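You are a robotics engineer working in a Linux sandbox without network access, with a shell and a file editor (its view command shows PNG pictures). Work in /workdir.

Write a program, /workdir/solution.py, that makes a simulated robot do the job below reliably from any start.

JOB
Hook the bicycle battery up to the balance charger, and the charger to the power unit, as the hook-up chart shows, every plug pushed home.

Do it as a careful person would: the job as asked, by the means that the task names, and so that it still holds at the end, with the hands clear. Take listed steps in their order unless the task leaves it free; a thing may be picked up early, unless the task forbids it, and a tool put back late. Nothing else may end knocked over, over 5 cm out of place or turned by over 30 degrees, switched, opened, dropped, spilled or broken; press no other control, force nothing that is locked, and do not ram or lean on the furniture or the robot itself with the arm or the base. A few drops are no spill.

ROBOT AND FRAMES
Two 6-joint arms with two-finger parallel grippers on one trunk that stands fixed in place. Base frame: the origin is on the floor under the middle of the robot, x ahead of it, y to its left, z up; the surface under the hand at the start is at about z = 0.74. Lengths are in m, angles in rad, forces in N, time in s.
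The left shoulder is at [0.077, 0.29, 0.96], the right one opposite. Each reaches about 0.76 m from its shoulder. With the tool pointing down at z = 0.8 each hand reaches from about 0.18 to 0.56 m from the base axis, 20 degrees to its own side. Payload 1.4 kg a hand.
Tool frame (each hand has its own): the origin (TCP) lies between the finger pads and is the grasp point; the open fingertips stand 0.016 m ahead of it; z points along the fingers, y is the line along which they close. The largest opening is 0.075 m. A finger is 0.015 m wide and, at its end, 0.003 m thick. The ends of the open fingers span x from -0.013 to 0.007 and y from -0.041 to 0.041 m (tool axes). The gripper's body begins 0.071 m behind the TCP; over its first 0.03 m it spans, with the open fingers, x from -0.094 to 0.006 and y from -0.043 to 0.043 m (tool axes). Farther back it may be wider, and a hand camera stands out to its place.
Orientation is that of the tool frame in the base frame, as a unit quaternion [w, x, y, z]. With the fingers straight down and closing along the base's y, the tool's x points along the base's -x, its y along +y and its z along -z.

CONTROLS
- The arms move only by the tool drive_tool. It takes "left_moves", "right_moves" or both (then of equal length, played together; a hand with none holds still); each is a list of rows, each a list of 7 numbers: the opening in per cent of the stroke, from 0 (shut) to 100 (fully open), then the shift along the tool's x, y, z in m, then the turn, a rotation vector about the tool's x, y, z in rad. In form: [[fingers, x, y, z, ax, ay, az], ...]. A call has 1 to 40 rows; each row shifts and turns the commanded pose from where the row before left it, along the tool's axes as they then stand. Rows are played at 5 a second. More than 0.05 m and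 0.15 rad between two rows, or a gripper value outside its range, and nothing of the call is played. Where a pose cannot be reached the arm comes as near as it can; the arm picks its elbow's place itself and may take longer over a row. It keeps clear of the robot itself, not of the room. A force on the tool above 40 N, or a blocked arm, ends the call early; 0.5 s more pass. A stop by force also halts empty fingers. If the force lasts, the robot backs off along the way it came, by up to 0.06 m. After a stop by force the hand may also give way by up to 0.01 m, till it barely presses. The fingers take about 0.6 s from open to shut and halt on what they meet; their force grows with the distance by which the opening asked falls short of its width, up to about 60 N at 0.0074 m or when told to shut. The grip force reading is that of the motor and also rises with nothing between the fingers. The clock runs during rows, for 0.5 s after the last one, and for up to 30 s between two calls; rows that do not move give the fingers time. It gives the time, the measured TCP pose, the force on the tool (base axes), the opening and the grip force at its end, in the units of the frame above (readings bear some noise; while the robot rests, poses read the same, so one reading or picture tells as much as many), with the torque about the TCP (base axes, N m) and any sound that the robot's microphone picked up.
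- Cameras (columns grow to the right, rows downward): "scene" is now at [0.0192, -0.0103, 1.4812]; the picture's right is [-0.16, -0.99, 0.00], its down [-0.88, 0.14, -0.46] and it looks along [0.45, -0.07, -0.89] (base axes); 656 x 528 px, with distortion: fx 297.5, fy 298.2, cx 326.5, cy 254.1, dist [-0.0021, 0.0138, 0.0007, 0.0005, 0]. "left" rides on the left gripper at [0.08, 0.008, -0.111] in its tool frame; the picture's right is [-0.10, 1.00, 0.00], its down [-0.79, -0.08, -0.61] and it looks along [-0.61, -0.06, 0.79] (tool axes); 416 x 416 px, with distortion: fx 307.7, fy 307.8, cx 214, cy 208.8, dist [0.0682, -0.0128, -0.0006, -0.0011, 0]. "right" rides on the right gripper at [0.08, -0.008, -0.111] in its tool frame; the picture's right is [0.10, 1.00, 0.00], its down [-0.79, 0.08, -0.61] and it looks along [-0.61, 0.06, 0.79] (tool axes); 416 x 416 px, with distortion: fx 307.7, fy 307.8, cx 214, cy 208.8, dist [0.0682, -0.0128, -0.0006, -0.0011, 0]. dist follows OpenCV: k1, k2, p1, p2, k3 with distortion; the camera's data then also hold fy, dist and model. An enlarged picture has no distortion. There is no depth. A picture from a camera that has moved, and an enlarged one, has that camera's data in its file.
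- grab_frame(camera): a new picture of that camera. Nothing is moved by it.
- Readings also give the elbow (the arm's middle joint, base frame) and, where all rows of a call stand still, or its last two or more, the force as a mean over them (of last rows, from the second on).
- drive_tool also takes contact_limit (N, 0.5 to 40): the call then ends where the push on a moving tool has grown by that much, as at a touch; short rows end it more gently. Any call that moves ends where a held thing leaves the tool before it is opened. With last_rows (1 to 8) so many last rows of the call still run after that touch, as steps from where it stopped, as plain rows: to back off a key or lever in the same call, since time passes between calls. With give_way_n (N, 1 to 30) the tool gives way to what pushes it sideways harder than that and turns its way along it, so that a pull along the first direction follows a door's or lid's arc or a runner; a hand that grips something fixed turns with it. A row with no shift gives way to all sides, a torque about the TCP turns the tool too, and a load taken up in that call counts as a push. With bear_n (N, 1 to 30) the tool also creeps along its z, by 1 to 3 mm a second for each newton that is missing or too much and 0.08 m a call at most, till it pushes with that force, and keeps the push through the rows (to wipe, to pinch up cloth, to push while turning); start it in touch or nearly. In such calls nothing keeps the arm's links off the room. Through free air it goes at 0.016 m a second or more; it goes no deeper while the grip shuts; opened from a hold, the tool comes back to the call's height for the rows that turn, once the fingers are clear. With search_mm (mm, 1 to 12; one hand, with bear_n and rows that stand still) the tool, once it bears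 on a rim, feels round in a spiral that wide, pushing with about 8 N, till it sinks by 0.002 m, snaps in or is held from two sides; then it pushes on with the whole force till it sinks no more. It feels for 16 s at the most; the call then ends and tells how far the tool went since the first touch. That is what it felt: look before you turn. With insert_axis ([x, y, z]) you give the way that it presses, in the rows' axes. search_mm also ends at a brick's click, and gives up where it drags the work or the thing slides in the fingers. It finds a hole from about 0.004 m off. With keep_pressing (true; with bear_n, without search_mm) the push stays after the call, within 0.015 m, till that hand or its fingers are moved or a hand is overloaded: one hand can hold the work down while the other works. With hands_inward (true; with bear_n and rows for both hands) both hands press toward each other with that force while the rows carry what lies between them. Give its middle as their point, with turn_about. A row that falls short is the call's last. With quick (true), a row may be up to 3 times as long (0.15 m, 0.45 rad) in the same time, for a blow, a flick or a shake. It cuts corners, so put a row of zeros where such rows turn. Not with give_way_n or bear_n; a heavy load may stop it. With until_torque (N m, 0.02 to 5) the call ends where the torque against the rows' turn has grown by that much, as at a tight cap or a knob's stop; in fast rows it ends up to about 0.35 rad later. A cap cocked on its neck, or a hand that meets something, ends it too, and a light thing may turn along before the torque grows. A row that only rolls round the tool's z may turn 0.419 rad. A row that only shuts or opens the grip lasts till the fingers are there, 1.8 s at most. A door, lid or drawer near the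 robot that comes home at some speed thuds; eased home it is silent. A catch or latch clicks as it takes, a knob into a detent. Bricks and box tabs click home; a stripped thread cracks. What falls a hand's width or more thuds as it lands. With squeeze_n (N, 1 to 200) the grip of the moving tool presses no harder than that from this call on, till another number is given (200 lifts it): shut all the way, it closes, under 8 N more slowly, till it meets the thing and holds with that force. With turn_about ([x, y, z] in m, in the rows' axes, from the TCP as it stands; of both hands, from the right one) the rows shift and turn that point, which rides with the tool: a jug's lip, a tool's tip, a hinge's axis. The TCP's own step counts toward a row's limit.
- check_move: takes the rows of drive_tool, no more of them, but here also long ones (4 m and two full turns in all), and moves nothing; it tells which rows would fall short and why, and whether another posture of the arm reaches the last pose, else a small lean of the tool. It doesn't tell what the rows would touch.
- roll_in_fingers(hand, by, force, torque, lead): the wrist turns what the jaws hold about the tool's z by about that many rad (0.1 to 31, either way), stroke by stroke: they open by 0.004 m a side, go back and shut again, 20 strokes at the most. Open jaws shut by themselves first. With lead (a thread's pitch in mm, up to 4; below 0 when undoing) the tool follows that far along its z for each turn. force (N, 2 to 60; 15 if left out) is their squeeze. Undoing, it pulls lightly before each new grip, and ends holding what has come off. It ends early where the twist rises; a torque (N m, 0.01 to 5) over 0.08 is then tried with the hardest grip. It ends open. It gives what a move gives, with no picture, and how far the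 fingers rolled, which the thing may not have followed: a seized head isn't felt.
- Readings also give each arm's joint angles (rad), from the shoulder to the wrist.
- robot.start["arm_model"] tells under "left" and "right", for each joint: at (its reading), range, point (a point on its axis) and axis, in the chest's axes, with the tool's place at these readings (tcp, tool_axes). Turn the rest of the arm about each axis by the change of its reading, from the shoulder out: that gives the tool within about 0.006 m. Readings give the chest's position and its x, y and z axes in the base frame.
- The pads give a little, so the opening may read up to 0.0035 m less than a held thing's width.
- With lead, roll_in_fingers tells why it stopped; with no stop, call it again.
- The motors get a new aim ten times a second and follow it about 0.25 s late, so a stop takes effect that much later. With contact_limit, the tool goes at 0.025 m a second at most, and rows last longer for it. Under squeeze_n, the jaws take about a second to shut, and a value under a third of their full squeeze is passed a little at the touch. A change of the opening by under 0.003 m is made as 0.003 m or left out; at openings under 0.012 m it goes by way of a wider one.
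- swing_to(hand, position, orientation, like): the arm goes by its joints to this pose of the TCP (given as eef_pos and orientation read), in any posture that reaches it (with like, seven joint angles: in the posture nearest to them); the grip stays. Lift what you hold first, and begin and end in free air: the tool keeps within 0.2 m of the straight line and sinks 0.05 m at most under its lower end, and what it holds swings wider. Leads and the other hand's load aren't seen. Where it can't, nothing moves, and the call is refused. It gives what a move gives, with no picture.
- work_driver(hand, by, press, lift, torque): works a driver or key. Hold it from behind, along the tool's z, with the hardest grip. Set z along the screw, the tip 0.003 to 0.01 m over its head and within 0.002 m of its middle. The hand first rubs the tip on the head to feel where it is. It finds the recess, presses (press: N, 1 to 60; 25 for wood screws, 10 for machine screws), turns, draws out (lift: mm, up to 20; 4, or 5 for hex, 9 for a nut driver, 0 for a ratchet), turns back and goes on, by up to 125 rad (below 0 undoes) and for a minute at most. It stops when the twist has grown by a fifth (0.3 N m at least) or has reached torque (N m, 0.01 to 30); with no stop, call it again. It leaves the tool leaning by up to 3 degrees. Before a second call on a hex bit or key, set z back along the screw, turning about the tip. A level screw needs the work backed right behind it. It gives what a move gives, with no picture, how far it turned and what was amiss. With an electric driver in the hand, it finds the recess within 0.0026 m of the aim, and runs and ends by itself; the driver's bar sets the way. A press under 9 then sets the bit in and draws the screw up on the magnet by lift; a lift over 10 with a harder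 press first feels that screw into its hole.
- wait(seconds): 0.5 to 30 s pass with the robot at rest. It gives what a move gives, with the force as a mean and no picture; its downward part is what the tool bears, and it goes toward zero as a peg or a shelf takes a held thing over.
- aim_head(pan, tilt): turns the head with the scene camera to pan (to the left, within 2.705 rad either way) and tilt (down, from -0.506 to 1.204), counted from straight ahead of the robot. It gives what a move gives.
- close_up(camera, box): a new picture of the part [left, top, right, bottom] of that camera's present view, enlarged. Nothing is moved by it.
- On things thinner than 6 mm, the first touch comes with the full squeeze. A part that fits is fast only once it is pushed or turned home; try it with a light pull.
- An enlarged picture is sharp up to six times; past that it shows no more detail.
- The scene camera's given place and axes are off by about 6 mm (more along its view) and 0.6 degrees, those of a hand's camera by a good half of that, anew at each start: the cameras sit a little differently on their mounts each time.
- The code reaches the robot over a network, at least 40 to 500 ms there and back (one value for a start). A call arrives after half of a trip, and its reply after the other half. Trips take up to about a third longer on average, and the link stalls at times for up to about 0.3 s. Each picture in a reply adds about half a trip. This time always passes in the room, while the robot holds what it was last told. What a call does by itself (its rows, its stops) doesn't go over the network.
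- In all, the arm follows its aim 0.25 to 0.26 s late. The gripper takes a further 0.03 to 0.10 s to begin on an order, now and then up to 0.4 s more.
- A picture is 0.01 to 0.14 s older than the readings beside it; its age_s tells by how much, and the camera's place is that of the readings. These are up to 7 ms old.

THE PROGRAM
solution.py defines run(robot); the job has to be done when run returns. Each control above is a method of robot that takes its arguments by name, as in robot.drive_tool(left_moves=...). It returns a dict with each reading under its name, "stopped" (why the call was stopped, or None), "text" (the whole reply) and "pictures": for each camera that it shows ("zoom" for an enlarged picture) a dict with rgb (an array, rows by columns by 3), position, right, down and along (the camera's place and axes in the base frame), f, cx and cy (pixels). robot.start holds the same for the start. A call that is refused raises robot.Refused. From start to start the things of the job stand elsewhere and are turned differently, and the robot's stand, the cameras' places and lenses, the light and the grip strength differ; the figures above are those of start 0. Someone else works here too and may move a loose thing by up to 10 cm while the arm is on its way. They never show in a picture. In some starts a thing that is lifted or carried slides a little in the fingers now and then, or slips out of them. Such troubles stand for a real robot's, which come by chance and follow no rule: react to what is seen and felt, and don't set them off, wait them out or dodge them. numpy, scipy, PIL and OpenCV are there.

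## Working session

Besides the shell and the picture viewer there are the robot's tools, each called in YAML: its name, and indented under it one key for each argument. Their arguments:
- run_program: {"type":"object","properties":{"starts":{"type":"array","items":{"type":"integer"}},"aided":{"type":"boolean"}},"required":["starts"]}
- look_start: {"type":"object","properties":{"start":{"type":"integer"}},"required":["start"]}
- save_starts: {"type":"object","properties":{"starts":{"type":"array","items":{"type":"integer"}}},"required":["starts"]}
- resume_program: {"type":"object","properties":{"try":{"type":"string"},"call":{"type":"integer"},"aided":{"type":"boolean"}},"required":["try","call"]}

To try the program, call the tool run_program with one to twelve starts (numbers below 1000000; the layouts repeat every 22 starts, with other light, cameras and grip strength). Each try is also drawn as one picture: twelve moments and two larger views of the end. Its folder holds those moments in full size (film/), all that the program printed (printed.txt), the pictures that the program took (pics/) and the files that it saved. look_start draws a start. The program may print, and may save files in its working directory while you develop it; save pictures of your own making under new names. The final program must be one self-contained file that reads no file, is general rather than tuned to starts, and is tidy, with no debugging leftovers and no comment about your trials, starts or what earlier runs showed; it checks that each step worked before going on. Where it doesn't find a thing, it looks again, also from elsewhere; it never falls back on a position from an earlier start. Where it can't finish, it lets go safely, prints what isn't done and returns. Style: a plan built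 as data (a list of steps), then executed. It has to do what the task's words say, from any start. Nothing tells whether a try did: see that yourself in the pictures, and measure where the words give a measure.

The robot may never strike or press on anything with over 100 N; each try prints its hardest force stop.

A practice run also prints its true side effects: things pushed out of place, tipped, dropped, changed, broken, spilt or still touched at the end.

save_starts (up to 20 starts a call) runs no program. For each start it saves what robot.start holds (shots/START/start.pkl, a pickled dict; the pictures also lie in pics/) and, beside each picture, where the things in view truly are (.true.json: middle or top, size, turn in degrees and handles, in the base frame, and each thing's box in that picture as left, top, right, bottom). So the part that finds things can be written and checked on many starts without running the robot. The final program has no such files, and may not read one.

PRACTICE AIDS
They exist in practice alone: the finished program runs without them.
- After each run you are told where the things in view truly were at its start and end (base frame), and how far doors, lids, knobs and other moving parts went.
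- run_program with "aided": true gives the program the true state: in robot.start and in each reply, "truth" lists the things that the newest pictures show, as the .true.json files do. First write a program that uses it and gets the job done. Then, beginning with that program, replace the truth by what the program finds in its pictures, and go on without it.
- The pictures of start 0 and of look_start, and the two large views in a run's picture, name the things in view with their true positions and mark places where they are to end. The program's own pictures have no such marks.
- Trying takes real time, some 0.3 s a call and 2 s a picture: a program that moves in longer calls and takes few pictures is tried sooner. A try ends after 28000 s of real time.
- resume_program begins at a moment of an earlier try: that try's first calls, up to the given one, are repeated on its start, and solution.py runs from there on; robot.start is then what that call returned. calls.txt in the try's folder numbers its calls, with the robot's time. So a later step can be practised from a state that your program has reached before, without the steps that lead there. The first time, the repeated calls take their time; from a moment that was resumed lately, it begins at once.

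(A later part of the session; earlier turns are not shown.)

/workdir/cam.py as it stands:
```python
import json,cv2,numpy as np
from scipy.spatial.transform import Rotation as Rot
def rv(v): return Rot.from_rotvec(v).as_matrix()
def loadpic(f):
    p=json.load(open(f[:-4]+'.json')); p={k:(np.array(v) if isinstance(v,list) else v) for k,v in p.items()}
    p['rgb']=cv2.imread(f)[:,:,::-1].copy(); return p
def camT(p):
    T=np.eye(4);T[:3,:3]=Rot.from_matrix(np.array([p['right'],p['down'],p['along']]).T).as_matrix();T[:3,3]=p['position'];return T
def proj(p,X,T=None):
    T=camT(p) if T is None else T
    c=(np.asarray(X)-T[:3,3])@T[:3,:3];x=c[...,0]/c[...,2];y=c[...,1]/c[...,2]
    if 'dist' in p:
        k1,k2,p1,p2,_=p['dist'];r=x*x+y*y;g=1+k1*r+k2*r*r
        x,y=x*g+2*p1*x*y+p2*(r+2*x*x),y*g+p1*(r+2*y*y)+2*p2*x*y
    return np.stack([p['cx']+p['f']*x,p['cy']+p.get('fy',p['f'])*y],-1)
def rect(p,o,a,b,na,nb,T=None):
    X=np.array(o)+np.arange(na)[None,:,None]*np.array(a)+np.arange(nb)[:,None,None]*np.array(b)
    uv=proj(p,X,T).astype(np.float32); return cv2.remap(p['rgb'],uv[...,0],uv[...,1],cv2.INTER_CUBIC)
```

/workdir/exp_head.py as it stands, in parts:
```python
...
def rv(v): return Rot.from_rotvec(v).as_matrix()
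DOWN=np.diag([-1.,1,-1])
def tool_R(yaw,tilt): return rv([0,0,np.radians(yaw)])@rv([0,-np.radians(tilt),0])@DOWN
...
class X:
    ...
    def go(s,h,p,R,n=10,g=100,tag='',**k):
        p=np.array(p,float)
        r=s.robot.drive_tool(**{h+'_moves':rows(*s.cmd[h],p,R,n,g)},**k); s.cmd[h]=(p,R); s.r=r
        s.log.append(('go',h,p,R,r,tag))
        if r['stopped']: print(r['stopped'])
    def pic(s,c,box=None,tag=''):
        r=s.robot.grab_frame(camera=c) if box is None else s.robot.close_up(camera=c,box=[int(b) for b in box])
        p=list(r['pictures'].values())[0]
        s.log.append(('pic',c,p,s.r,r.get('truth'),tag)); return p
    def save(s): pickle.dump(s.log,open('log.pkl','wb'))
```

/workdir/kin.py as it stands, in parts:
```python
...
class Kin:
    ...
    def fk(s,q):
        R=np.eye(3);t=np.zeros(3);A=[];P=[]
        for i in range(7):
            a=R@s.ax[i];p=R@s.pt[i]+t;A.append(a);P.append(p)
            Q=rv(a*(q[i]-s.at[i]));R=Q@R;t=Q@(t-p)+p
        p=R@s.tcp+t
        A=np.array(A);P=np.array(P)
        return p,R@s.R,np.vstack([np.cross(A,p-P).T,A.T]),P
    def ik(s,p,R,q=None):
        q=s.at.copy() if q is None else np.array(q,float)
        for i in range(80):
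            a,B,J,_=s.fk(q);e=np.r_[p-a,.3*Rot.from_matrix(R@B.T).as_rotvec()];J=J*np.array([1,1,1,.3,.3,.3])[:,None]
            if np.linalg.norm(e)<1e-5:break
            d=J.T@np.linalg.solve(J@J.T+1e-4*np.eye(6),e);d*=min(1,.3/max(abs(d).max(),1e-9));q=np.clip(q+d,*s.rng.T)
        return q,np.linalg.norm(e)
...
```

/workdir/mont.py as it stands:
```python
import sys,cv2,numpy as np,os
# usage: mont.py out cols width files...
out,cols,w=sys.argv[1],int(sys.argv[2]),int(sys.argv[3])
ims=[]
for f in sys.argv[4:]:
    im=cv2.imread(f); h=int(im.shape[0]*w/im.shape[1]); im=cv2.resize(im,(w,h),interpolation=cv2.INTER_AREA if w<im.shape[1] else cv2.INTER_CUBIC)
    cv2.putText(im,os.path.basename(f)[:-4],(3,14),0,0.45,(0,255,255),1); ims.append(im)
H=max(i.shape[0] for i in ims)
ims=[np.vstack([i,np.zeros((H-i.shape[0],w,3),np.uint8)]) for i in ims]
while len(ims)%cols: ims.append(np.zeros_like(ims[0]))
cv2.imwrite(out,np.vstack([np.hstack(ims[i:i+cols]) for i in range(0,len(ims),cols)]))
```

run_program:
  starts: [0]
  aided: true

```text
start 0: the program ran to its end; ended at 177 s after 238 calls; force stops 0; side effects: none; picture: runs/005_start0/film.png
truly, at the start (base frame, m): red lead middle [0.287, 0.139, 0.744]; red plug middle [0.371, 0.229, 0.746], turned -66.0 degrees; red plug middle [0.402, 0.144, 0.746], turned -64.0 degrees; black lead middle [0.295, 0.053, 0.745]; black plug middle [0.406, 0.089, 0.746], turned -96.0 degrees; black plug middle [0.403, -0.002, 0.746], turned -97.0 degrees; yellow lead middle [0.347, -0.05, 0.743]; yellow plug middle [0.464, -0.04, 0.746], turned -109.0 degrees; yellow plug middle [0.434, -0.129, 0.746], turned -109.0 degrees; white lead middle [0.345, -0.331, 0.743]; white plug middle [0.447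, -0.272, 0.746], turned -83.0 degrees; white plug middle [0.457, -0.365, 0.746], turned -83.0 degrees; green power unit middle [0.555, 0.225, 0.775], turned -90.0 degrees; blue balance charger middle [0.555, -0.03, 0.761], turned -90.0 degrees; grey bicycle battery middle [0.54, -0.241, 0.78], turned -91.0 degrees; teal cell middle [0.315, 0.423, 0.755], turned -90.0 degrees
truly, at the end (base frame, m): red lead middle [0.287, 0.139, 0.744]; red plug middle [0.371, 0.229, 0.746], turned -66.0 degrees; red plug middle [0.402, 0.144, 0.746], turned -64.0 degrees; black lead middle [0.295, 0.053, 0.745]; black plug middle [0.406, 0.089, 0.746], turned -96.0 degrees; black plug middle [0.403, -0.002, 0.746], turned -97.0 degrees; yellow lead middle [0.347, -0.05, 0.743]; yellow plug middle [0.464, -0.04, 0.746], turned -109.0 degrees; yellow plug middle [0.434, -0.129, 0.746], turned -109.0 degrees; white lead middle [0.345, -0.331, 0.743]; white plug middle [0.447, -0.272, 0.746], turned -83.0 degrees; white plug middle [0.457, -0.365, 0.746], turned -83.0 degrees; blue balance charger middle [0.555, -0.03, 0.761], turned -90.0 degrees; grey bicycle battery middle [0.54, -0.241, 0.78], turned -91.0 degrees; green power unit middle [0.555, 0.225, 0.775], turned -90.0 degrees; hook-up chart middle [0.758, 0.071, 0.873], turned -91.0 degrees
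0.488 [0.4881, -0.0016, 0.7792] [-6.4, 4.7, 0.0] [-0.05, -0.05, 0.03]
0.492 [0.4927, -0.0014, 0.78] [-5.7, 3.8, 0.6] [-0.02, -0.07, 0.1]
0.496 [0.4931, -0.002, 0.7786] [-3.5, 0.9, -0.3] [0.02, -0.08, 0.06]
0.5 [0.4932, -0.0019, 0.7787] [-6.0, 2.7, 0.8] [-0.02, -0.09, 0.06]
0.504 [0.4933, -0.0017, 0.7788] [-6.9, 4.4, 2.5] [-0.05, -0.17, 0.06]
0.508 [0.4935, -0.0016, 0.7791] [-8.3, 3.0, 2.8] [-0.03, -0.13, 0.06]
0.512 [0.4935, -0.0012, 0.7793] [-10.1, 5.3, 3.1] [-0.06, -0.16, 0.07]
0.516 [0.4937, -0.0012, 0.7796] [-10.7, 3.5, 3.8] [0.02, -0.19, 0.08]
0.52 [0.4938, -0.0011, 0.7798] [-11.5, 3.0, 4.7] [-0.04, -0.18, 0.07]
0.524 [0.4938, -0.001, 0.7801] [-13.0, 4.6, 5.5] [0.05, -0.2, 0.07]
0.528 [0.4941, -0.0009, 0.7805] [-12.9, 4.1, 5.7] [-0.03, -0.2, 0.1]
0.532 [0.4945, -0.0009, 0.7808] [-12.2, 3.7, 6.4] [0.0, -0.27, 0.12]
0.524 [0.4942, -0.0012, 0.7811] [-3.8, -1.1, 8.9] [0.05, -0.06, 0.02]
0.516 [0.4937, -0.0011, 0.7805] [-2.4, -1.7, 7.4] [0.04, -0.04, -0.01]
0.508 [0.4934, -0.0015, 0.7802] [0.6, -3.6, 6.9] [-0.01, 0.0, -0.04]
0.5 [0.4932, -0.0019, 0.7798] [1.8, -3.2, 3.9] [0.01, 0.02, -0.05]
0.492 [0.4892, 0.0009, 0.7711] [2.6, -2.3, 0.5] [0.02, 0.1, -0.03]
0.484 [0.4814, 0.0048, 0.7628] [3.5, -2.6, -1.6] [0.01, 0.09, -0.04]
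0.476 [0.4744, 0.0031, 0.7656] [3.6, -3.1, -1.7] [0.03, 0.09, -0.04]
```

```bash
cd /workdir; python3 - <<'E'
import pickle,numpy as np
from kin import *
np.set_printoptions(precision=1,suppress=True,linewidth=220)
L=pickle.load(open('runs/005_start0/log.pkl','rb'))
k=Kin(L[0][1]['arm_model']['left'])
from collections import defaultdict
D=defaultdict(list)
I=[0,1,3,4,5,6]
for e in L:
    if e[0]=='go' and e[1]=='left':
        qc,_=k.ik(e[2],e[3]);r=e[4];q=np.array(r['left_joint angles']);p,R,J,_=k.fk(q)
        tau=-J.T@np.r_[r['left_ft_force'],r['left_torque']]
        D[e[5]].append((qc,q,tau,p-r['left_eef_pos']))
for j in I:
    d=D[f'j{j}']
    print(j,'cmd',np.array([(a[0][j]-d[0][0][j])*1e3 for a in d]).round().astype(int))
    print(j,'err',np.array([(a[0][j]-a[1][j])*1e3 for a in d]).round().astype(int))
    print(j,'tau',np.array([a[2][j] for a in d]))
for a in D['push']: print((a[0]-a[1])[I]*1e3,a[2][I],a[3]*1e3)
E
ls runs/005_start0/pics | grep png | tr '\n' ' '; python3 mont.py v/a.png 3 520 $(ls runs/005_start0/pics/*.png | sort | sed -n '4p;5p;6p;9p;18p;25p')
```

```text
0 cmd [  0   4   8  12  16  20  24  28  24  20  16  12   8   4   0  -4  -8 -12 -16 -20 -24 -28 -32 -36 -32 -28 -24 -20 -16 -12  -8  -4]
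0 err [ 1  1  4  4  5  3  4  6  2  0 -1 -5 -2 -4 -3 -5 -4 -4 -3 -4 -2 -3 -3 -2  2  4  6  7  6  4  5  9]
0 tau [-0.4  0.2  0.1  0.1  0.2  0.3  0.3  0.2  0.2 -0.2 -0.1 -0.3  0.1 -0.5 -0.4 -0.1 -0.2 -0.4 -0.1 -0.1 -0.3 -0.2  0.  -0.4  0.   0.1  0.   0.   0.5  0.   0.3  0.3]
1 cmd [  0   4   8  12  16  20  24  28  24  20  16  12   8   4   0  -4  -8 -12 -16 -20 -24 -28 -32 -36 -32 -28 -24 -20 -16 -12  -8  -4]
1 err [ 10  16  14  17  17  14  17  19  15  11   7   3  -1  -5  -9 -11 -15 -13 -15 -17 -18 -11 -13 -16 -12  -8  -4   0   4   8  11   9]
1 tau [-0.2  0.7  0.2  0.3  0.2  0.3  0.   0.8  0.8 -0.1  0.4 -0.2  0.  -0.5 -0.3  0.3 -0.4 -0.4 -0.5 -0.1 -0.5  0.1 -0.2 -0.5  0.  -0.2  0.3 -0.4  0.3 -0.1  0.6 -0.1]
3 cmd [  0   4   8  12  16  20  24  28  24  20  16  12   8   4   0  -4  -8 -12 -16 -20 -24 -28 -32 -36 -32 -28 -24 -20 -16 -12  -8  -4]
3 err [  2   0   4   8   7   4   1   5   1  -3  -7  -7  -8  -7  -9 -13 -10 -10 -11 -11 -14 -12 -16 -10  -6  -2   2  -3   0  -2   1   5]
3 tau [-0.2  0.2  0.5  0.6 -0.2  0.5 -0.6  0.1 -0.5 -0.7 -0.4 -1.3  0.1 -0.  -1.4 -0.4 -0.9 -0.6 -0.9 -0.3 -0.3 -1.2 -1.1  0.5  0.2 -0.9  0.6 -0.6  0.1 -0.3  1.2  0.3]
4 cmd [  0   8  16  24  32  40  48  56  48  40  32  24  16   8   0  -8 -16 -24 -32 -40 -48 -56 -64 -72 -64 -56 -48 -40 -32 -24 -16  -8]
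4 err [  8   8   5   5  11   8   8   7  -1  -6 -14 -13 -10 -11 -13 -15 -13 -16 -18 -11 -13 -13 -10 -11   0   8  13  12  13  14  13  11]
4 tau [ 0.8 -0.1 -0.5 -0.9 -0.2 -0.1 -0.  -0.4 -0.4 -0.3 -0.4 -0.1  0.3 -0.6 -0.  -0.3  0.2  0.3 -0.2  0.2 -0.  -0.  -0.1  0.1  0.1  0.1  0.6 -0.1  0.2  0.2 -0.1 -0.2]
5 cmd [  0   8  16  24  32  40  48  56  48  40  32  24  16   8   0  -8 -16 -24 -32 -40 -48 -56 -64 -72 -64 -56 -48 -40 -32 -24 -16  -8]
5 err [  5   4  12   9  12  11  11   8   4  -6  -7 -13 -11  -8 -16 -14 -11  -5 -13  -9  -8 -15 -12 -10  -4   1   9   5  13  10   6  16]
5 tau [ 0.1 -0.1 -0.1  0.1  0.  -0.1  0.1 -0.   0.  -0.  -0.1  0.  -0.1 -0.  -0.1 -0.2 -0.  -0.  -0.1 -0.   0.1 -0.1 -0.1 -0.1  0.   0.   0.1 -0.1  0.1 -0.1  0.1 -0.1]
6 cmd [  0   8  16  24  32  40  48  56  48  40  32  24  16   8   0  -8 -16 -24 -32 -40 -48 -56 -64 -72 -64 -56 -48 -40 -32 -24 -16  -8]
6 err [  4   4   5   9   5  10   4   8   0  -8  -9 -12  -4 -10 -11  -7 -10 -11 -10 -11  -7 -10  -7 -10  -2  -1   5   6   4  10   6   0]
6 tau [-0.   0.   0.1  0.1  0.1  0.   0.   0.1  0.1  0.  -0.  -0.1 -0.  -0.1 -0.  -0.1 -0.   0.   0.  -0.  -0.  -0.  -0.1 -0.  -0.   0.   0.1  0.1  0.  -0.   0.  -0. ]
[ -3.6  14.7 -15.3  13.7  -3.8  -6. ] [ 0.1 -1.4 -2.7 -1.8 -0.1  0.2] [-0.3 -0.  -0.3]
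[ -3.6  15.4 -14.7  14.   -5.9  -5.8] [ 0.  -0.9 -2.1 -1.5 -0.1  0.1] [-0.4 -0.2 -0.5]
[ -6.6  13.4 -11.7   0.5  -2.9  -6.5] [-0.6 -0.7 -1.2 -0.7  0.1 -0. ] [ 0.1  0.1 -0.1]
[ -8.5  20.7 -21.3  -6.6   2.   -6.2] [-0.6 -0.7 -1.8 -1.4  0.1  0.1] [0.1 0.7 0.1]
[-13.3  23.2 -20.5 -20.4   5.   -5.8] [-0.1 -0.  -1.8 -1.6 -0.1  0.1] [ 0.4 -0.6  0.6]
[-16.1  25.1 -21.3 -37.8   8.   -5.4] [-1.1  0.  -1.9 -1.7  0.2  0.1] [-0.1  0.  -0.1]
[-17.8  26.4 -17.  -58.7  15.   -3.9] [-0.7 -0.3 -2.7 -2.3  0.1  0.1] [ 0.1 -0.2  0.3]
[-20.5  32.9 -26.2 -64.3  18.   -5.3] [-1.6  0.2 -2.3 -2.2  0.3  0.1] [ 0.3 -0.1  0.3]
[-23.1  34.9 -25.3 -82.5  21.1  -5.6] [-2.1  0.6 -2.1 -2.2  0.5  0. ] [0.2 0.3 0.4]
[-26.6  35.3 -25.3 -98.1  26.2  -6.9] [-1.9  0.5 -2.5 -2.7  0.3  0.1] [-0.2 -0.2 -0.5]
[ -29.1   39.1  -28.3 -111.3   31.2   -6.2] [-2.   0.8 -2.3 -2.6  0.4  0.1] [-0.4 -0.2 -0.4]
[ -31.6   40.5  -26.3 -128.8   33.4   -6.4] [-1.9  1.3 -1.8 -2.4  0.3  0. ] [-0.4  0.1 -0.2]
[ -22.6   24.3    5.7 -129.1   37.2    2.1] [-1.6  4.1  1.8 -0.2  0.3 -0. ] [0.  0.3 0.1]
[ -15.5   16.9   12.8 -104.3   39.     8.7] [-1.5  3.6  1.8  0.2  0.3 -0. ] [ 0.1 -0.5  0. ]
[ -9.1  11.1  15.7 -76.8  31.    8.6] [-1.4  4.   2.9  1.   0.3 -0.1] [ 0.4  0.1 -0.3]
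[ -3.5   8.7  11.7 -43.6  24.    9.8] [-0.9  2.6  2.3  1.   0.2 -0.1] [-0.2  0.3 -0.3]
[  3.4  -8.6   6.3 -14.   16.1   8.2] [-0.2  0.8  1.2  0.8  0.1 -0.1] [0.2 0.4 0.1]
[  8.5 -26.9   6.7  -9.2  13.3   5.9] [-0.1 -0.   1.   0.9  0.1 -0.1] [ 0.   0.3 -0.1]
[  6.  -21.2   4.2  -2.3  12.6   6.9] [-0.3  0.   1.1  0.9  0.2 -0.1] [-0.2 -0.1 -0.3]
000_left.png 000_right.png 000_scene.png 225_right.png 226_left.png 227_scene.png 229_left.png 231_left.png 233_left.png 235_left.png 237_left.png 239_left.png 241_left.png 243_left.png 245_left.png 247_left.png 250_left.png 252_left.png 254_left.png 256_left.png 258_left.png 260_left.png 262_left.png 264_left.png 266_left.png 
```

View /workdir/v/a.png

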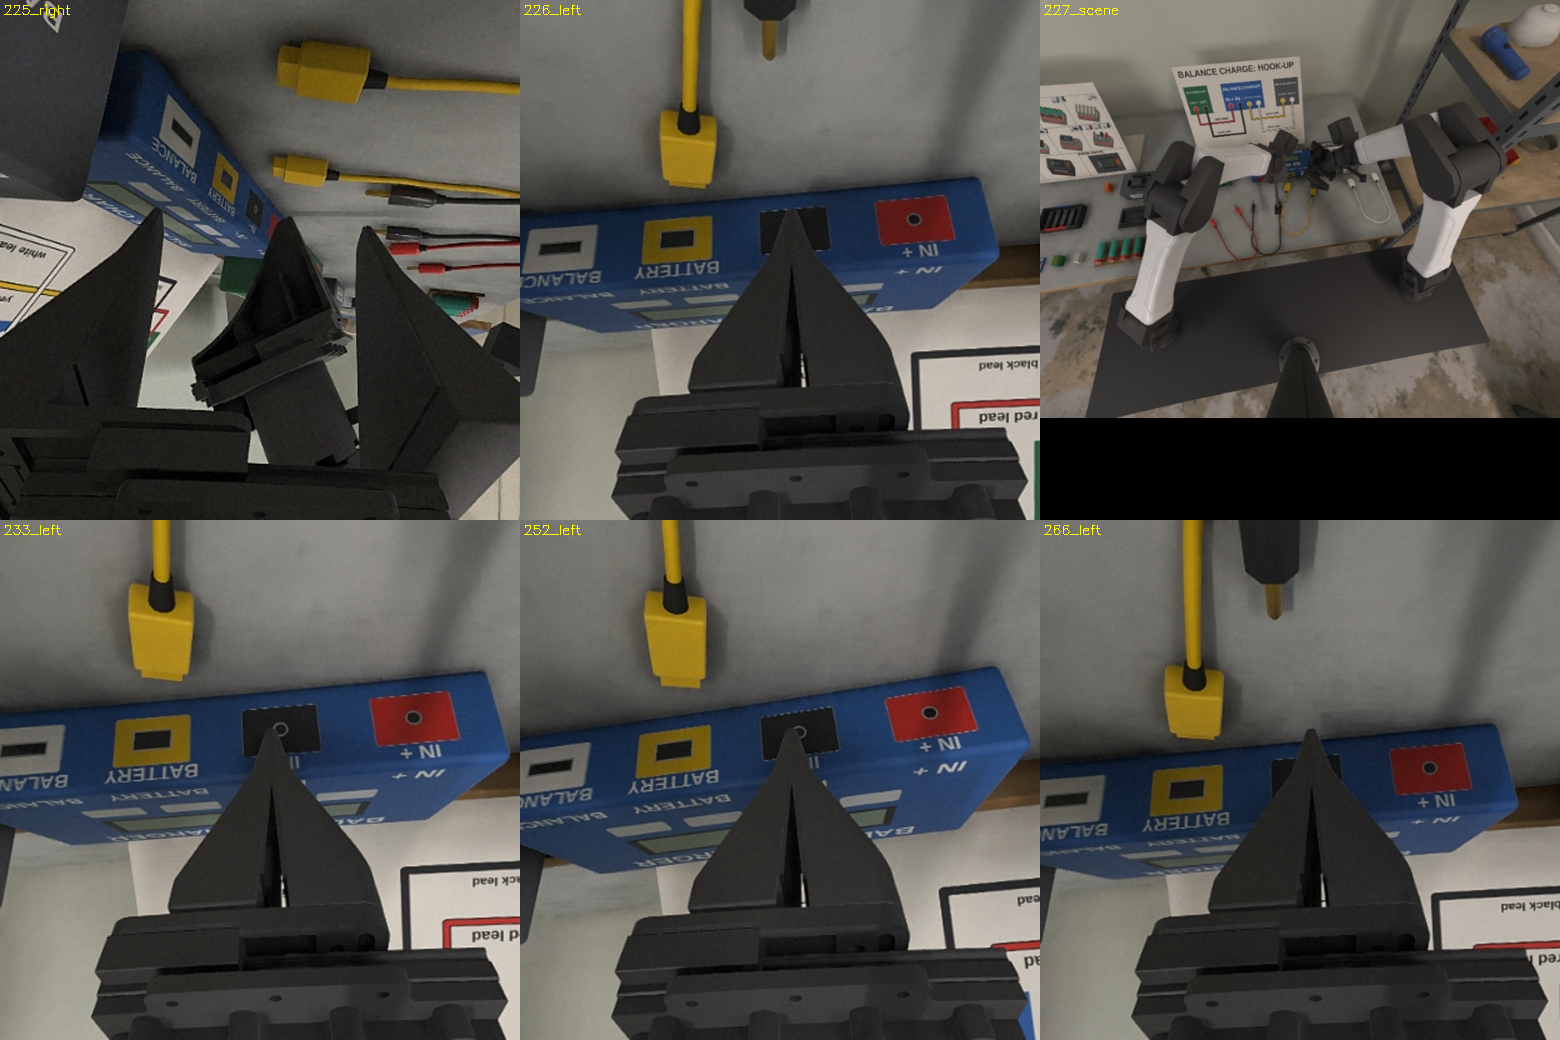

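```bash
cd /workdir; cp exp_head.py solution.py; cat >> solution.py <<'E'
def run(robot):
    x=X(robot)
    x.go('right',[.22,-.42,.98],DOWN,10,100)
    for h,sg in (('left',1),('right',-1)):
        x.go(h,[.33,sg*.2,.80],tool_R(0,0),12,100)
        for g in (100,60,25):
            x.go(h,[.33,sg*.2,.80],tool_R(0,0),4,g); x.pic(h,[0,0,416,416],tag=f'fing{g}')
        x.pic(h,[165,140,275,250],tag='fingz')
        for p,yaw in ([((.402,.144),26),((.406,.089),-6)] if h=='left' else [((.434,-.129),-19),((.447,-.272),7)]):
            for dy,tl in ((0,30),(0,-15),(-sg*60,35)):
                R=tool_R(yaw+dy,tl)
                P=np.array([*p,.746])-R@np.array([.018,0,.04])
                x.go(h,P+[0,0,.06],R,10,60); x.go(h,P,R,4,60)
                im=x.pic(h,[120,0,320,200],tag='plug')
                x.pic(h,[165,60,275,170],tag='plugz')
                x.go(h,P+[0,0,.08],R,4,60)
        x.go(h,[.22,sg*.42,.98],DOWN,14,100)
    x.save()
E
sed -i 's/(0,30),(0,-15),/(0,30),(0,5),/' solution.py
```

```text
(no output)
```

run_program:
  starts: [0]
  aided: true

```text
start 0: the program ran to its end; ended at 91 s after 79 calls; force stops 1, the hardest at 40 N; side effects: none; picture: runs/006_start0/film.png
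truly, at the start (base frame, m): red lead middle [0.287, 0.139, 0.744]; red plug middle [0.371, 0.229, 0.746], turned -66.0 degrees; red plug middle [0.402, 0.144, 0.746], turned -64.0 degrees; black lead middle [0.295, 0.053, 0.745]; black plug middle [0.406, 0.089, 0.746], turned -96.0 degrees; black plug middle [0.403, -0.002, 0.746], turned -97.0 degrees; yellow lead middle [0.347, -0.05, 0.743]; yellow plug middle [0.464, -0.04, 0.746], turned -109.0 degrees; yellow plug middle [0.434, -0.129, 0.746], turned -109.0 degrees; white lead middle [0.345, -0.331, 0.743]; white plug middle [0.447, -0.272, 0.746], turned -83.0 degrees; white plug middle [0.457, -0.365, 0.746], turned -83.0 degrees; green power unit middle [0.555, 0.225, 0.775], turned -90.0 degrees; blue balance charger middle [0.555, -0.03, 0.761], turned -90.0 degrees; grey bicycle battery middle [0.54, -0.241, 0.78], turned -91.0 degrees; teal cell middle [0.315, 0.423, 0.755], turned -90.0 degrees
truly, at the end (base frame, m): red lead middle [0.287, 0.139, 0.744]; red plug middle [0.371, 0.229, 0.746], turned -66.0 degrees; red plug middle [0.402, 0.144, 0.746], turned -64.0 degrees; black lead middle [0.295, 0.053, 0.745]; black plug middle [0.406, 0.089, 0.746], turned -96.0 degrees; black plug middle [0.403, -0.002, 0.746], turned -97.0 degrees; yellow lead middle [0.347, -0.05, 0.743]; yellow plug middle [0.464, -0.04, 0.746], turned -109.0 degrees; yellow plug middle [0.434, -0.129, 0.746], turned -109.0 degrees; white lead middle [0.345, -0.331, 0.743]; white plug middle [0.447, -0.272, 0.746], turned -83.0 degrees; white plug middle [0.457, -0.365, 0.746], turned -83.0 degrees; teal cell middle [0.315, 0.423, 0.755], turned -90.0 degrees; teal cell middle [0.315, 0.459, 0.755], turned -90.0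 degrees; teal cell middle [0.315, 0.495, 0.755], turned -90.0 degrees; cell rest middle [0.315, 0.495, 0.745], turned -90.0 degrees
stopped in row 4 (right hand): the force on the tool passed its limit at 40 N (the readings are from after the stop); the commanded pose is now the measured one
```

```bash
cd /workdir; python3 - <<'E'
import pickle,cv2,numpy as np
L=pickle.load(open('runs/006_start0/log.pkl','rb'))
P=[e for e in L if e[0]=='pic']
def m(ims,c): return np.vstack([np.hstack(ims[i:i+c]) for i in range(0,len(ims),c)])[:,:,::-1]
cv2.imwrite('v/a.png',m([e[2]['rgb'] for e in P if e[5].startswith('fing')],4))
cv2.imwrite('v/b.png',m([e[2]['rgb'] for e in P if e[5]=='plugz'],3))
print([(e[2]['f'],e[2]['cx'],e[2]['cy']) for e in P[:6]])
E
```

```text
[(316.1, 213.2, 208.5), (316.1, 213.2, 208.5), (316.1, 213.2, 208.5), (1165.8, 185.1, 259.7), (644.3, 195.4, 429.6), (1167.6, 185.1, 559.1)]
```

View /workdir/v/a.png

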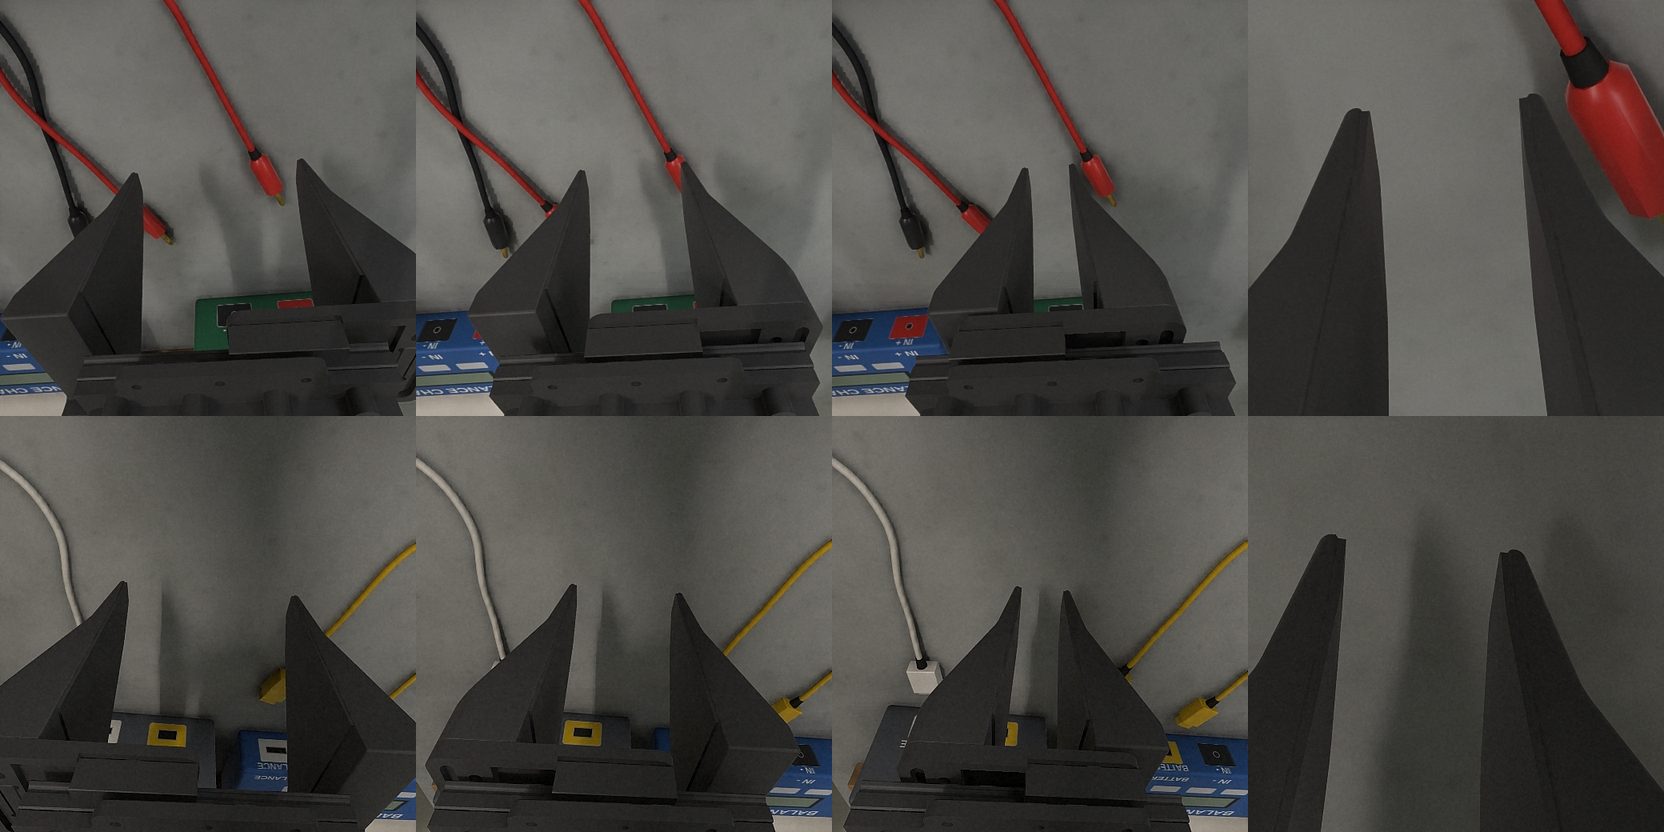

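View /workdir/v/b.png

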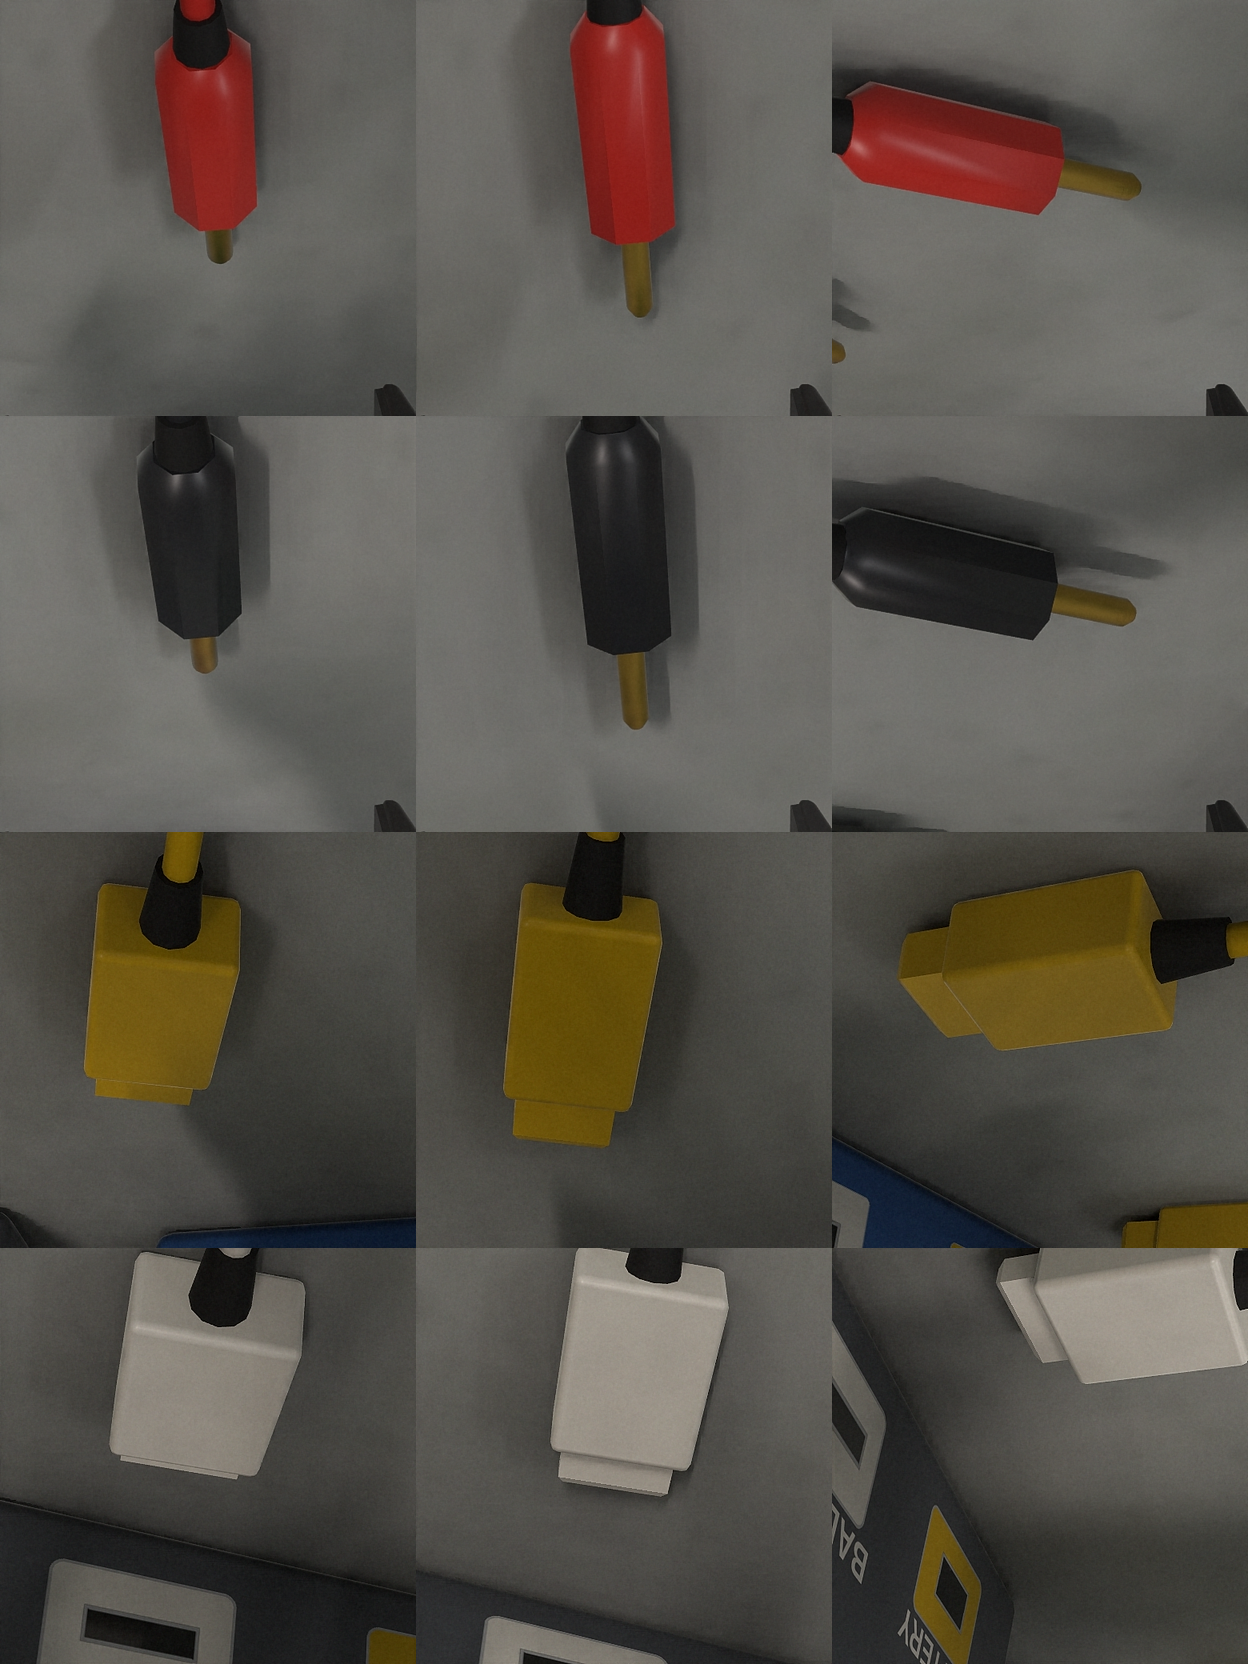

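```bash
cd /workdir; python3 - <<'E'
import pickle,cv2,numpy as np
from cam import *
np.set_printoptions(precision=1,suppress=True,linewidth=220)
L=pickle.load(open('runs/006_start0/log.pkl','rb'))
def toolT(r,h):
    q=r[h+'_orientation'];T=np.eye(4);T[:3,:3]=Rot.from_quat(list(q[1:])+[q[0]]).as_matrix();T[:3,3]=r[h+'_eef_pos'];return T
for h in ('left','right'):
    A=[np.linalg.inv(toolT(e[3],h))@camT(e[2]) for e in L if e[0]=='pic' and e[1]==h]
    M=np.mean(A,0);print(h,M.round(4).tolist(),np.std(A,0)[:3,3]*1e3)
    P=[e for e in L if e[0]=='pic' and e[1]==h and e[5] in('fing100','fing60','fing25')]
    phi=np.radians(np.r_[np.arange(30,36,.5),np.arange(36,58,1.5)]);m=np.arange(-.8,.8,.0005)
    D=np.stack([-np.sin(phi)[:,None]+0*m,m+0*phi[:,None],np.cos(phi)[:,None]+0*m],-1)
    E=[];G=[]
    for e in P:
        uv=proj(e[2],M[:3,3]+D,M).astype(np.float32);im=cv2.remap(e[2]['rgb'].astype(np.float32),uv[...,0],uv[...,1],cv2.INTER_LINEAR).max(2)
        g=e[3][h+'_finger_gap'];G.append(g);row=[]
        th=88 if h=='left' else 58
        for i in range(len(phi)):
            d=im[i]<th;c=np.argmin(abs(m+M[1,3]/.145));o=[]
            for s in (-1,1):
                j=c
                while 0<j<len(m)-1 and not d[j]: j+=s
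                o.append(m[j])
                while 0<j<len(m)-1 and d[j]: j+=s
                o.append(m[j])
            row.append(o)
        E.append(row)
    E=np.array(E);G=np.array(G);print(G)
    for i in range(len(phi)):
        o=[]
        for k,s in enumerate((-1,-1,1,1)):
            a,b=np.polyfit(s*G/2,E[:,i,k],1);rho=1/a if abs(a)>1 else np.nan
            o.append(np.array([M[0,3]-rho*np.sin(phi[i]),s*(b*rho+M[1,3]),M[2,3]+rho*np.cos(phi[i])])*1e3)
        print('%.1f'%np.degrees(phi[i]),'in',o[0],o[2],'out',o[1],o[3])
E
```

```text
left [[-0.0972, -0.7867, -0.6097, 0.0801], [0.9953, -0.0769, -0.0595, 0.0077], [-0.0001, -0.6125, 0.7904, -0.1107], [0.0, 0.0, 0.0, 1.0]] [0.1 0.3 0.2]
[0.1 0.  0. ]
30.0 in [ 5.6 -1.3 18.2] [nan nan nan] out [ 6.5  1.  16.8] [nan nan nan]
30.5 in [ 3.9 -1.6 18.6] [nan nan nan] out [ 6.1  1.7 14.8] [nan nan nan]
31.0 in [ 516.1 -134.8 -836.4] [nan nan nan] out [ 310.7  -96.2 -494.6] [nan nan nan]
31.5 in [ 391.9 -101.1 -619.6] [nan nan nan] out [ 299.4  -93.9 -468.6] [nan nan nan]
32.0 in [ 351.6  -89.4 -545.3] [ 269.6  -17.4 -414.1] out [ 327.1 -104.3 -506. ] [ 195.4  -22.4 -295.2]
32.5 in [ 355.8  -89.2 -543.5] [ 273.   -17.8 -413.5] out [ 312.3 -100.7 -475.3] [ 194.7  -23.1 -290.6]
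33.0 in [ 364.8  -90.1 -549.1] [ 275.6  -17.9 -411.7] out [ 299.5  -97.7 -448.6] [ 190.2  -23.2 -280.3]
33.5 in [ 369.   -89.9 -547.2] [ 279.2  -18.  -411.6] out [ 275.   -90.1 -405.2] [ 197.4  -25.  -287.9]
34.0 in [ 372.7  -90.  -544.5] [ 280.3  -18.3 -407.6] out [ 261.   -86.2 -378.9] [ 199.   -25.9 -286.9]
34.5 in [ 371.   -89.1 -534. ] [ 281.9  -19.2 -404.4] out [ 253.   -84.2 -362.3] [ 200.1  -26.7 -285.3]
35.0 in [ 374.7  -89.1 -531.4] [ 283.9  -19.7 -401.8] out [ 243.1  -81.5 -343.6] [ 198.4  -27.1 -279.7]
35.5 in [ 380.8  -89.7 -532.2] [ 294.4  -12.6 -411.2] out [ 223.9  -79.7 -312.4] [ 207.8  -22.8 -289.8]
36.0 in [ 384.4  -89.7 -529.6] [ 296.1  -13.4 -408.1] out [ 221.5  -75.6 -305.4] [ 205.1  -23.3 -282.7]
37.5 in [ 389.4  -88.9 -513.8] [ 300.6  -16.2 -398. ] out [ 184.4  -64.  -246.7] [ 196.8  -27.9 -262.8]
39.0 in [-103.9   17.   116.5] [ 339.8  -20.1 -431.4] out [nan nan nan] [ 133.1  -28.1 -176.2]
40.5 in [-147.6   25.3  155.9] [ 347.7  -27.9 -424.1] out [ 539.1 -234.  -648.1] [ 205.7  -44.1 -257.8]
42.0 in [-177.7   30.5  175.6] [ 399.4  -31.7 -465.4] out [ 360.  -158.8 -421.6] [ 132.9  -34.1 -169.3]
43.5 in [-183.2   30.5  166.8] [ 436.8  -34.6 -486.6] out [ 223.9  -95.7 -262.3] [ 141.3  -37.8 -175.3]
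45.0 in [-25.5  -1.1  -5.2] [ 476.9  -37.4 -507.5] out [  6.9  17.4 -37.5] [ 143.9  -39.2 -174.5]
46.5 in [-28.5  -0.9  -7.7] [ 496.8  -29.9 -506.2] out [  7.   19.  -41.4] [ 168.3  -34.3 -194.4]
48.0 in [-30.5  -0.8 -11.1] [ 492.4  -26.5 -481.9] out [  6.9  20.4 -44.8] [ 196.7  -38.2 -215.7]
49.5 in [-32.8  -0.7 -14.3] [ 513.8  -26.2 -481.1] out [  6.7  22.1 -48. ] [ 36.3  13.8 -73.3]
51.0 in [-35.6  -0.5 -17. ] [ 526.1  -25.4 -471.9] out [  6.8  23.3 -51.4] [ 33.   16.1 -72.6]
52.5 in [nan nan nan] [nan nan nan] out [nan nan nan] [ 52.6  -1.4 -89.6]
54.0 in [nan nan nan] [nan nan nan] out [ 117.2  -47.8 -137.6] [ 31.   16.6 -75. ]
55.5 in [nan nan nan] [nan nan nan] out [ 173.5  -61.1 -174.9] [ 167.6  -37.1 -170.8]
57.0 in [nan nan nan] [nan nan nan] out [ 139.   -56.4 -148.9] [ 28.1  17.7 -77. ]
right [[0.0974, -0.7867, -0.6096, 0.0805], [0.9952, 0.0772, 0.0594, -0.0075], [0.0003, -0.6125, 0.7905, -0.1103], [0.0, 0.0, 0.0, 1.0]] [0.2 0.2 0.1]
[0.1 0.  0. ]
30.0 in [nan nan nan] [nan nan nan] out [nan nan nan] [nan nan nan]
30.5 in [nan nan nan] [nan nan nan] out [nan nan nan] [nan nan nan]
31.0 in [nan nan nan] [nan nan nan] out [nan nan nan] [nan nan nan]
31.5 in [ 5.4  1.6 12.3] [ 4.8 -1.6 13.3] out [ 6.   4.7 11.4] [ 6.3  1.5 10.8]
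32.0 in [ 3.9  1.6 12.3] [ 3.3 -1.6 13.3] out [5.9 5.1 9.2] [5.9 2.1 9.2]
32.5 in [ 1.8  1.7 13.2] [ 2.1 -1.7 12.9] out [5.8 5.6 7.1] [6.  2.5 6.8]
33.0 in [ 0.4  1.7 13.2] [ 0.4 -1.6 13.2] out [5.7 6.  5. ] [5.1 3.3 5.8]
33.5 in [-0.7  1.7 12.5] [-0.9 -1.7 12.8] out [6.  6.3 2.4] [5.4 3.5 3.2]
34.0 in [-2.4  1.7 12.7] [ 13.7  -9.3 -11.1] out [6.1 6.6 0.1] [ 28.5  -9.7 -33.2]
34.5 in [-4.6  1.8 13.7] [-4.9 -1.4 14. ] out [ 5.7  7.1 -1.3] [ 4.9  4.6 -0.3]
35.0 in [-5.3  1.8 12.2] [ 11.9  -9.5 -12.3] out [ 5.9  7.4 -3.8] [ 30.2 -10.1 -38.3]
35.5 in [ 15.2  -4.9 -18.6] [ 10.6  -9.3 -12.3] out [ 30.9  -3.3 -40.7] [ 30.4 -10.  -40. ]
36.0 in [-7.2  1.7 10.4] [ 5.9 -7.4 -7.5] out [ 5.8  8.1 -7.5] [ 29.6  -9.3 -40.1]
37.5 in [-68.8 -14.5  84.4] [  6.1  -8.7 -13.3] out [-63.1 -12.4  77. ] [ 32.5 -10.1 -47.7]
39.0 in [-336.1   30.7  404.2] [-0.9 -7.7 -9.7] out [ 552.5 -116.6 -693.1] [-1.7 -1.2 -8.7]
40.5 in [ 12.   -5.9 -30.1] [-13.8  -7.    0.2] out [ 37.4  -3.1 -59.7] [-16.7   2.    3.6]
42.0 in [ 11.3 -10.9 -33.4] [-197.4   18.9  198.4] out [ 39.2  -8.7 -64.4] [-261.3   67.4  269.4]
43.5 in [  8.4 -11.1 -34.2] [-525.1   41.2  527.9] out [ 39.8  -8.6 -67.3] [-443.2   36.9  441.7]
45.0 in [-156.9  -17.2  127.1] [-523.5   29.   493.7] out [-167.6  -14.8  137.8] [-404.5   20.2  374.8]
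46.5 in [-126.   -16.6   85.7] [nan nan nan] out [-114.   -15.8   74.3] [nan nan nan]
48.0 in [nan nan nan] [nan nan nan] out [nan nan nan] [nan nan nan]
49.5 in [-182.6  -23.9  114.4] [nan nan nan] out [-118.3  -15.4   59.6] [nan nan nan]
51.0 in [nan nan nan] [nan nan nan] out [nan nan nan] [nan nan nan]
52.5 in [nan nan nan] [nan nan nan] out [nan nan nan] [ 250.6 -122.3 -240.8]
54.0 in [nan nan nan] [nan nan nan] out [ 153.7  -43.5 -163.4] [ 17.2  17.1 -64.3]
55.5 in [nan nan nan] [nan nan nan] out [nan nan nan] [-73.8  97.9  -4.2]
57.0 in [nan nan nan] [nan nan nan] out [nan nan nan] [ 172.7  -79.2 -170.1]
```

```bash
cd /workdir; mkdir -p src; cat > src/a_geom.py <<'E'
"""Hooks the battery up to the balance charger, and the charger to the power unit."""
import itertools

import cv2
import numpy as np
from scipy.spatial.transform import Rotation

MM = 0.001
DEG = np.pi / 180


# ---------------------------------------------------------------- poses

def pose(shift=(0, 0, 0), turn=(0, 0, 0)):
    """4 x 4 pose from a shift and a rotation vector."""
    T = np.eye(4)
    T[:3, :3] = Rotation.from_rotvec(turn).as_matrix()
    T[:3, 3] = shift
    return T


def inverse(T):
    return np.linalg.inv(T)


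def apply(T, points):
    return np.asarray(points) @ T[:3, :3].T + T[:3, 3]


def turn_of(T):
    return Rotation.from_matrix(T[:3, :3]).as_rotvec()


def offset(A, B):
    """Shift and turn that lead from pose A to pose B, in A's axes."""
    D = inverse(A) @ B
    return np.r_[D[:3, 3], turn_of(D)]


def yaw_of(T):
    return np.arctan2(T[1, 0], T[0, 0])


def spread(shift_mm, turn_deg):
    """Standard deviations of a pose's six freedoms."""
    return np.r_[np.broadcast_to(shift_mm, 3) * MM, np.broadcast_to(turn_deg, 3) * DEG]
E
cat > dev.py <<'E'
import pickle,cv2,numpy as np,sys,glob
from scipy.spatial.transform import Rotation as Rot
np.set_printoptions(precision=2,suppress=True,linewidth=220)
def toolT(r,h):
    q=r[h+'_orientation'];T=np.eye(4);T[:3,:3]=Rot.from_quat(list(q[1:])+[q[0]]).as_matrix();T[:3,3]=r[h+'_eef_pos'];return T
def camT(p):
    T=np.eye(4);T[:3,:3]=Rot.from_matrix(np.array([p['right'],p['down'],p['along']]).T).as_matrix();T[:3,3]=p['position'];return T
def mont(ims,c,f='v/a.png',w=None):
    if w: ims=[cv2.resize(i,(w,int(i.shape[0]*w/i.shape[1])),interpolation=cv2.INTER_AREA) for i in ims]
    H=max(i.shape[0] for i in ims);W=max(i.shape[1] for i in ims)
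    ims=[np.pad(i,((0,H-i.shape[0]),(0,W-i.shape[1]),(0,0))) for i in ims]
    while len(ims)%c: ims.append(np.zeros_like(ims[0]))
    cv2.imwrite(f,np.vstack([np.hstack(ims[i:i+c]) for i in range(0,len(ims),c)])[:,:,::-1])
def bright(im,g=None):
    g=g or 135/np.percentile(im,80); return np.clip(im*g,0,255).astype(np.uint8)
E
cp exp_head.py solution.py; cat >> solution.py <<'E'
def run(robot):
    x=X(robot)
    rng=np.random.default_rng(int(robot.start['pictures']['scene']['f']*10))
    for h,sg in (('left',1),('right',-1)): x.go(h,[.2,sg*.48,.98],DOWN,12,100)
    x.r=robot.aim_head(pan=0.05,tilt=1.0)
    p=x.pic('scene',tag='scene')
    def pr(P):
        d=np.array(P)-p['position']; z=d@p['along']
        return p['cx']+p['f']*(d@p['right'])/z,p['cy']+p['f']*(d@p['down'])/z
    tr={}
    for y in (.25,.02,-.2):
        u,v=pr((.45,y,.75));w=p['f']*.27
        x.pic('scene',[u-w,v-w*.805,u+w,v+w*.805],tag='survey')
        for t in x.log[-1][4]: tr[(t['name'],tuple(t.get('centre',[0])))]=t
    for t in robot.start['truth']: tr[(t['name'],tuple(t.get('centre',[0])))]=t
    tr=list(tr.values());x.log.append(('truth',tr))
    for h,sg in (('left',1),('right',-1)):
        x.go(h,[.36,sg*.25,.88],tool_R(0,20),12,100)
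        for g in (100,35):
            x.go(h,[.36,sg*.25,.88],tool_R(0,20),4,g); x.pic(h,[110,130,320,340],tag=f'fing{g}')
        for t in tr:
            n=t['name']
            if n.endswith('plug') and (n.split()[0] in ('red','black'))==(h=='left'):
                R=tool_R(t['yaw']+90,35)
                P=np.array(t['centre'])+[0,0,.04]-rv([0,0,np.radians(t['yaw']+90)])@[.03,0,0]
                x.go(h,P+[0,0,.04],R,12,45); x.go(h,P,R,3,45)
                x.pic(h,[135,50,295,210],tag=('plug',t))
                x.go(h,P+[0,0,.04],R,2,45)
        for t in tr:
            n=t['name']
            ys={('left','green power unit'):[.03,-.027],('left','blue balance charger'):[.082,.027],('right','blue balance charger'):[-.027,-.082],('right','grey bicycle battery'):[.03,-.027]}.get((h,n),[])
            for y,(dx,dz) in zip(ys,((.075,.06),(.05,.04))):
                R=tool_R(t['yaw']+90,35)
                P=np.array([*t['centre'][:2],.74])+rv([0,0,np.radians(t['yaw']+90)])@[-.05-dx,y,dz]
                x.go(h,P+[0,0,.04],R,12,22); x.go(h,P,R,3,22)
                x.pic(h,[50,20,380,350],tag=('dev',t))
                x.go(h,P+[0,0,.04],R,2,22)
        x.go(h,[.3,sg*.3,.9],tool_R(0,20),10,100)
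        x.go(h,[.2,sg*.48,.98],DOWN,10,100)
    x.save()
E
```

```text
(no output)
```

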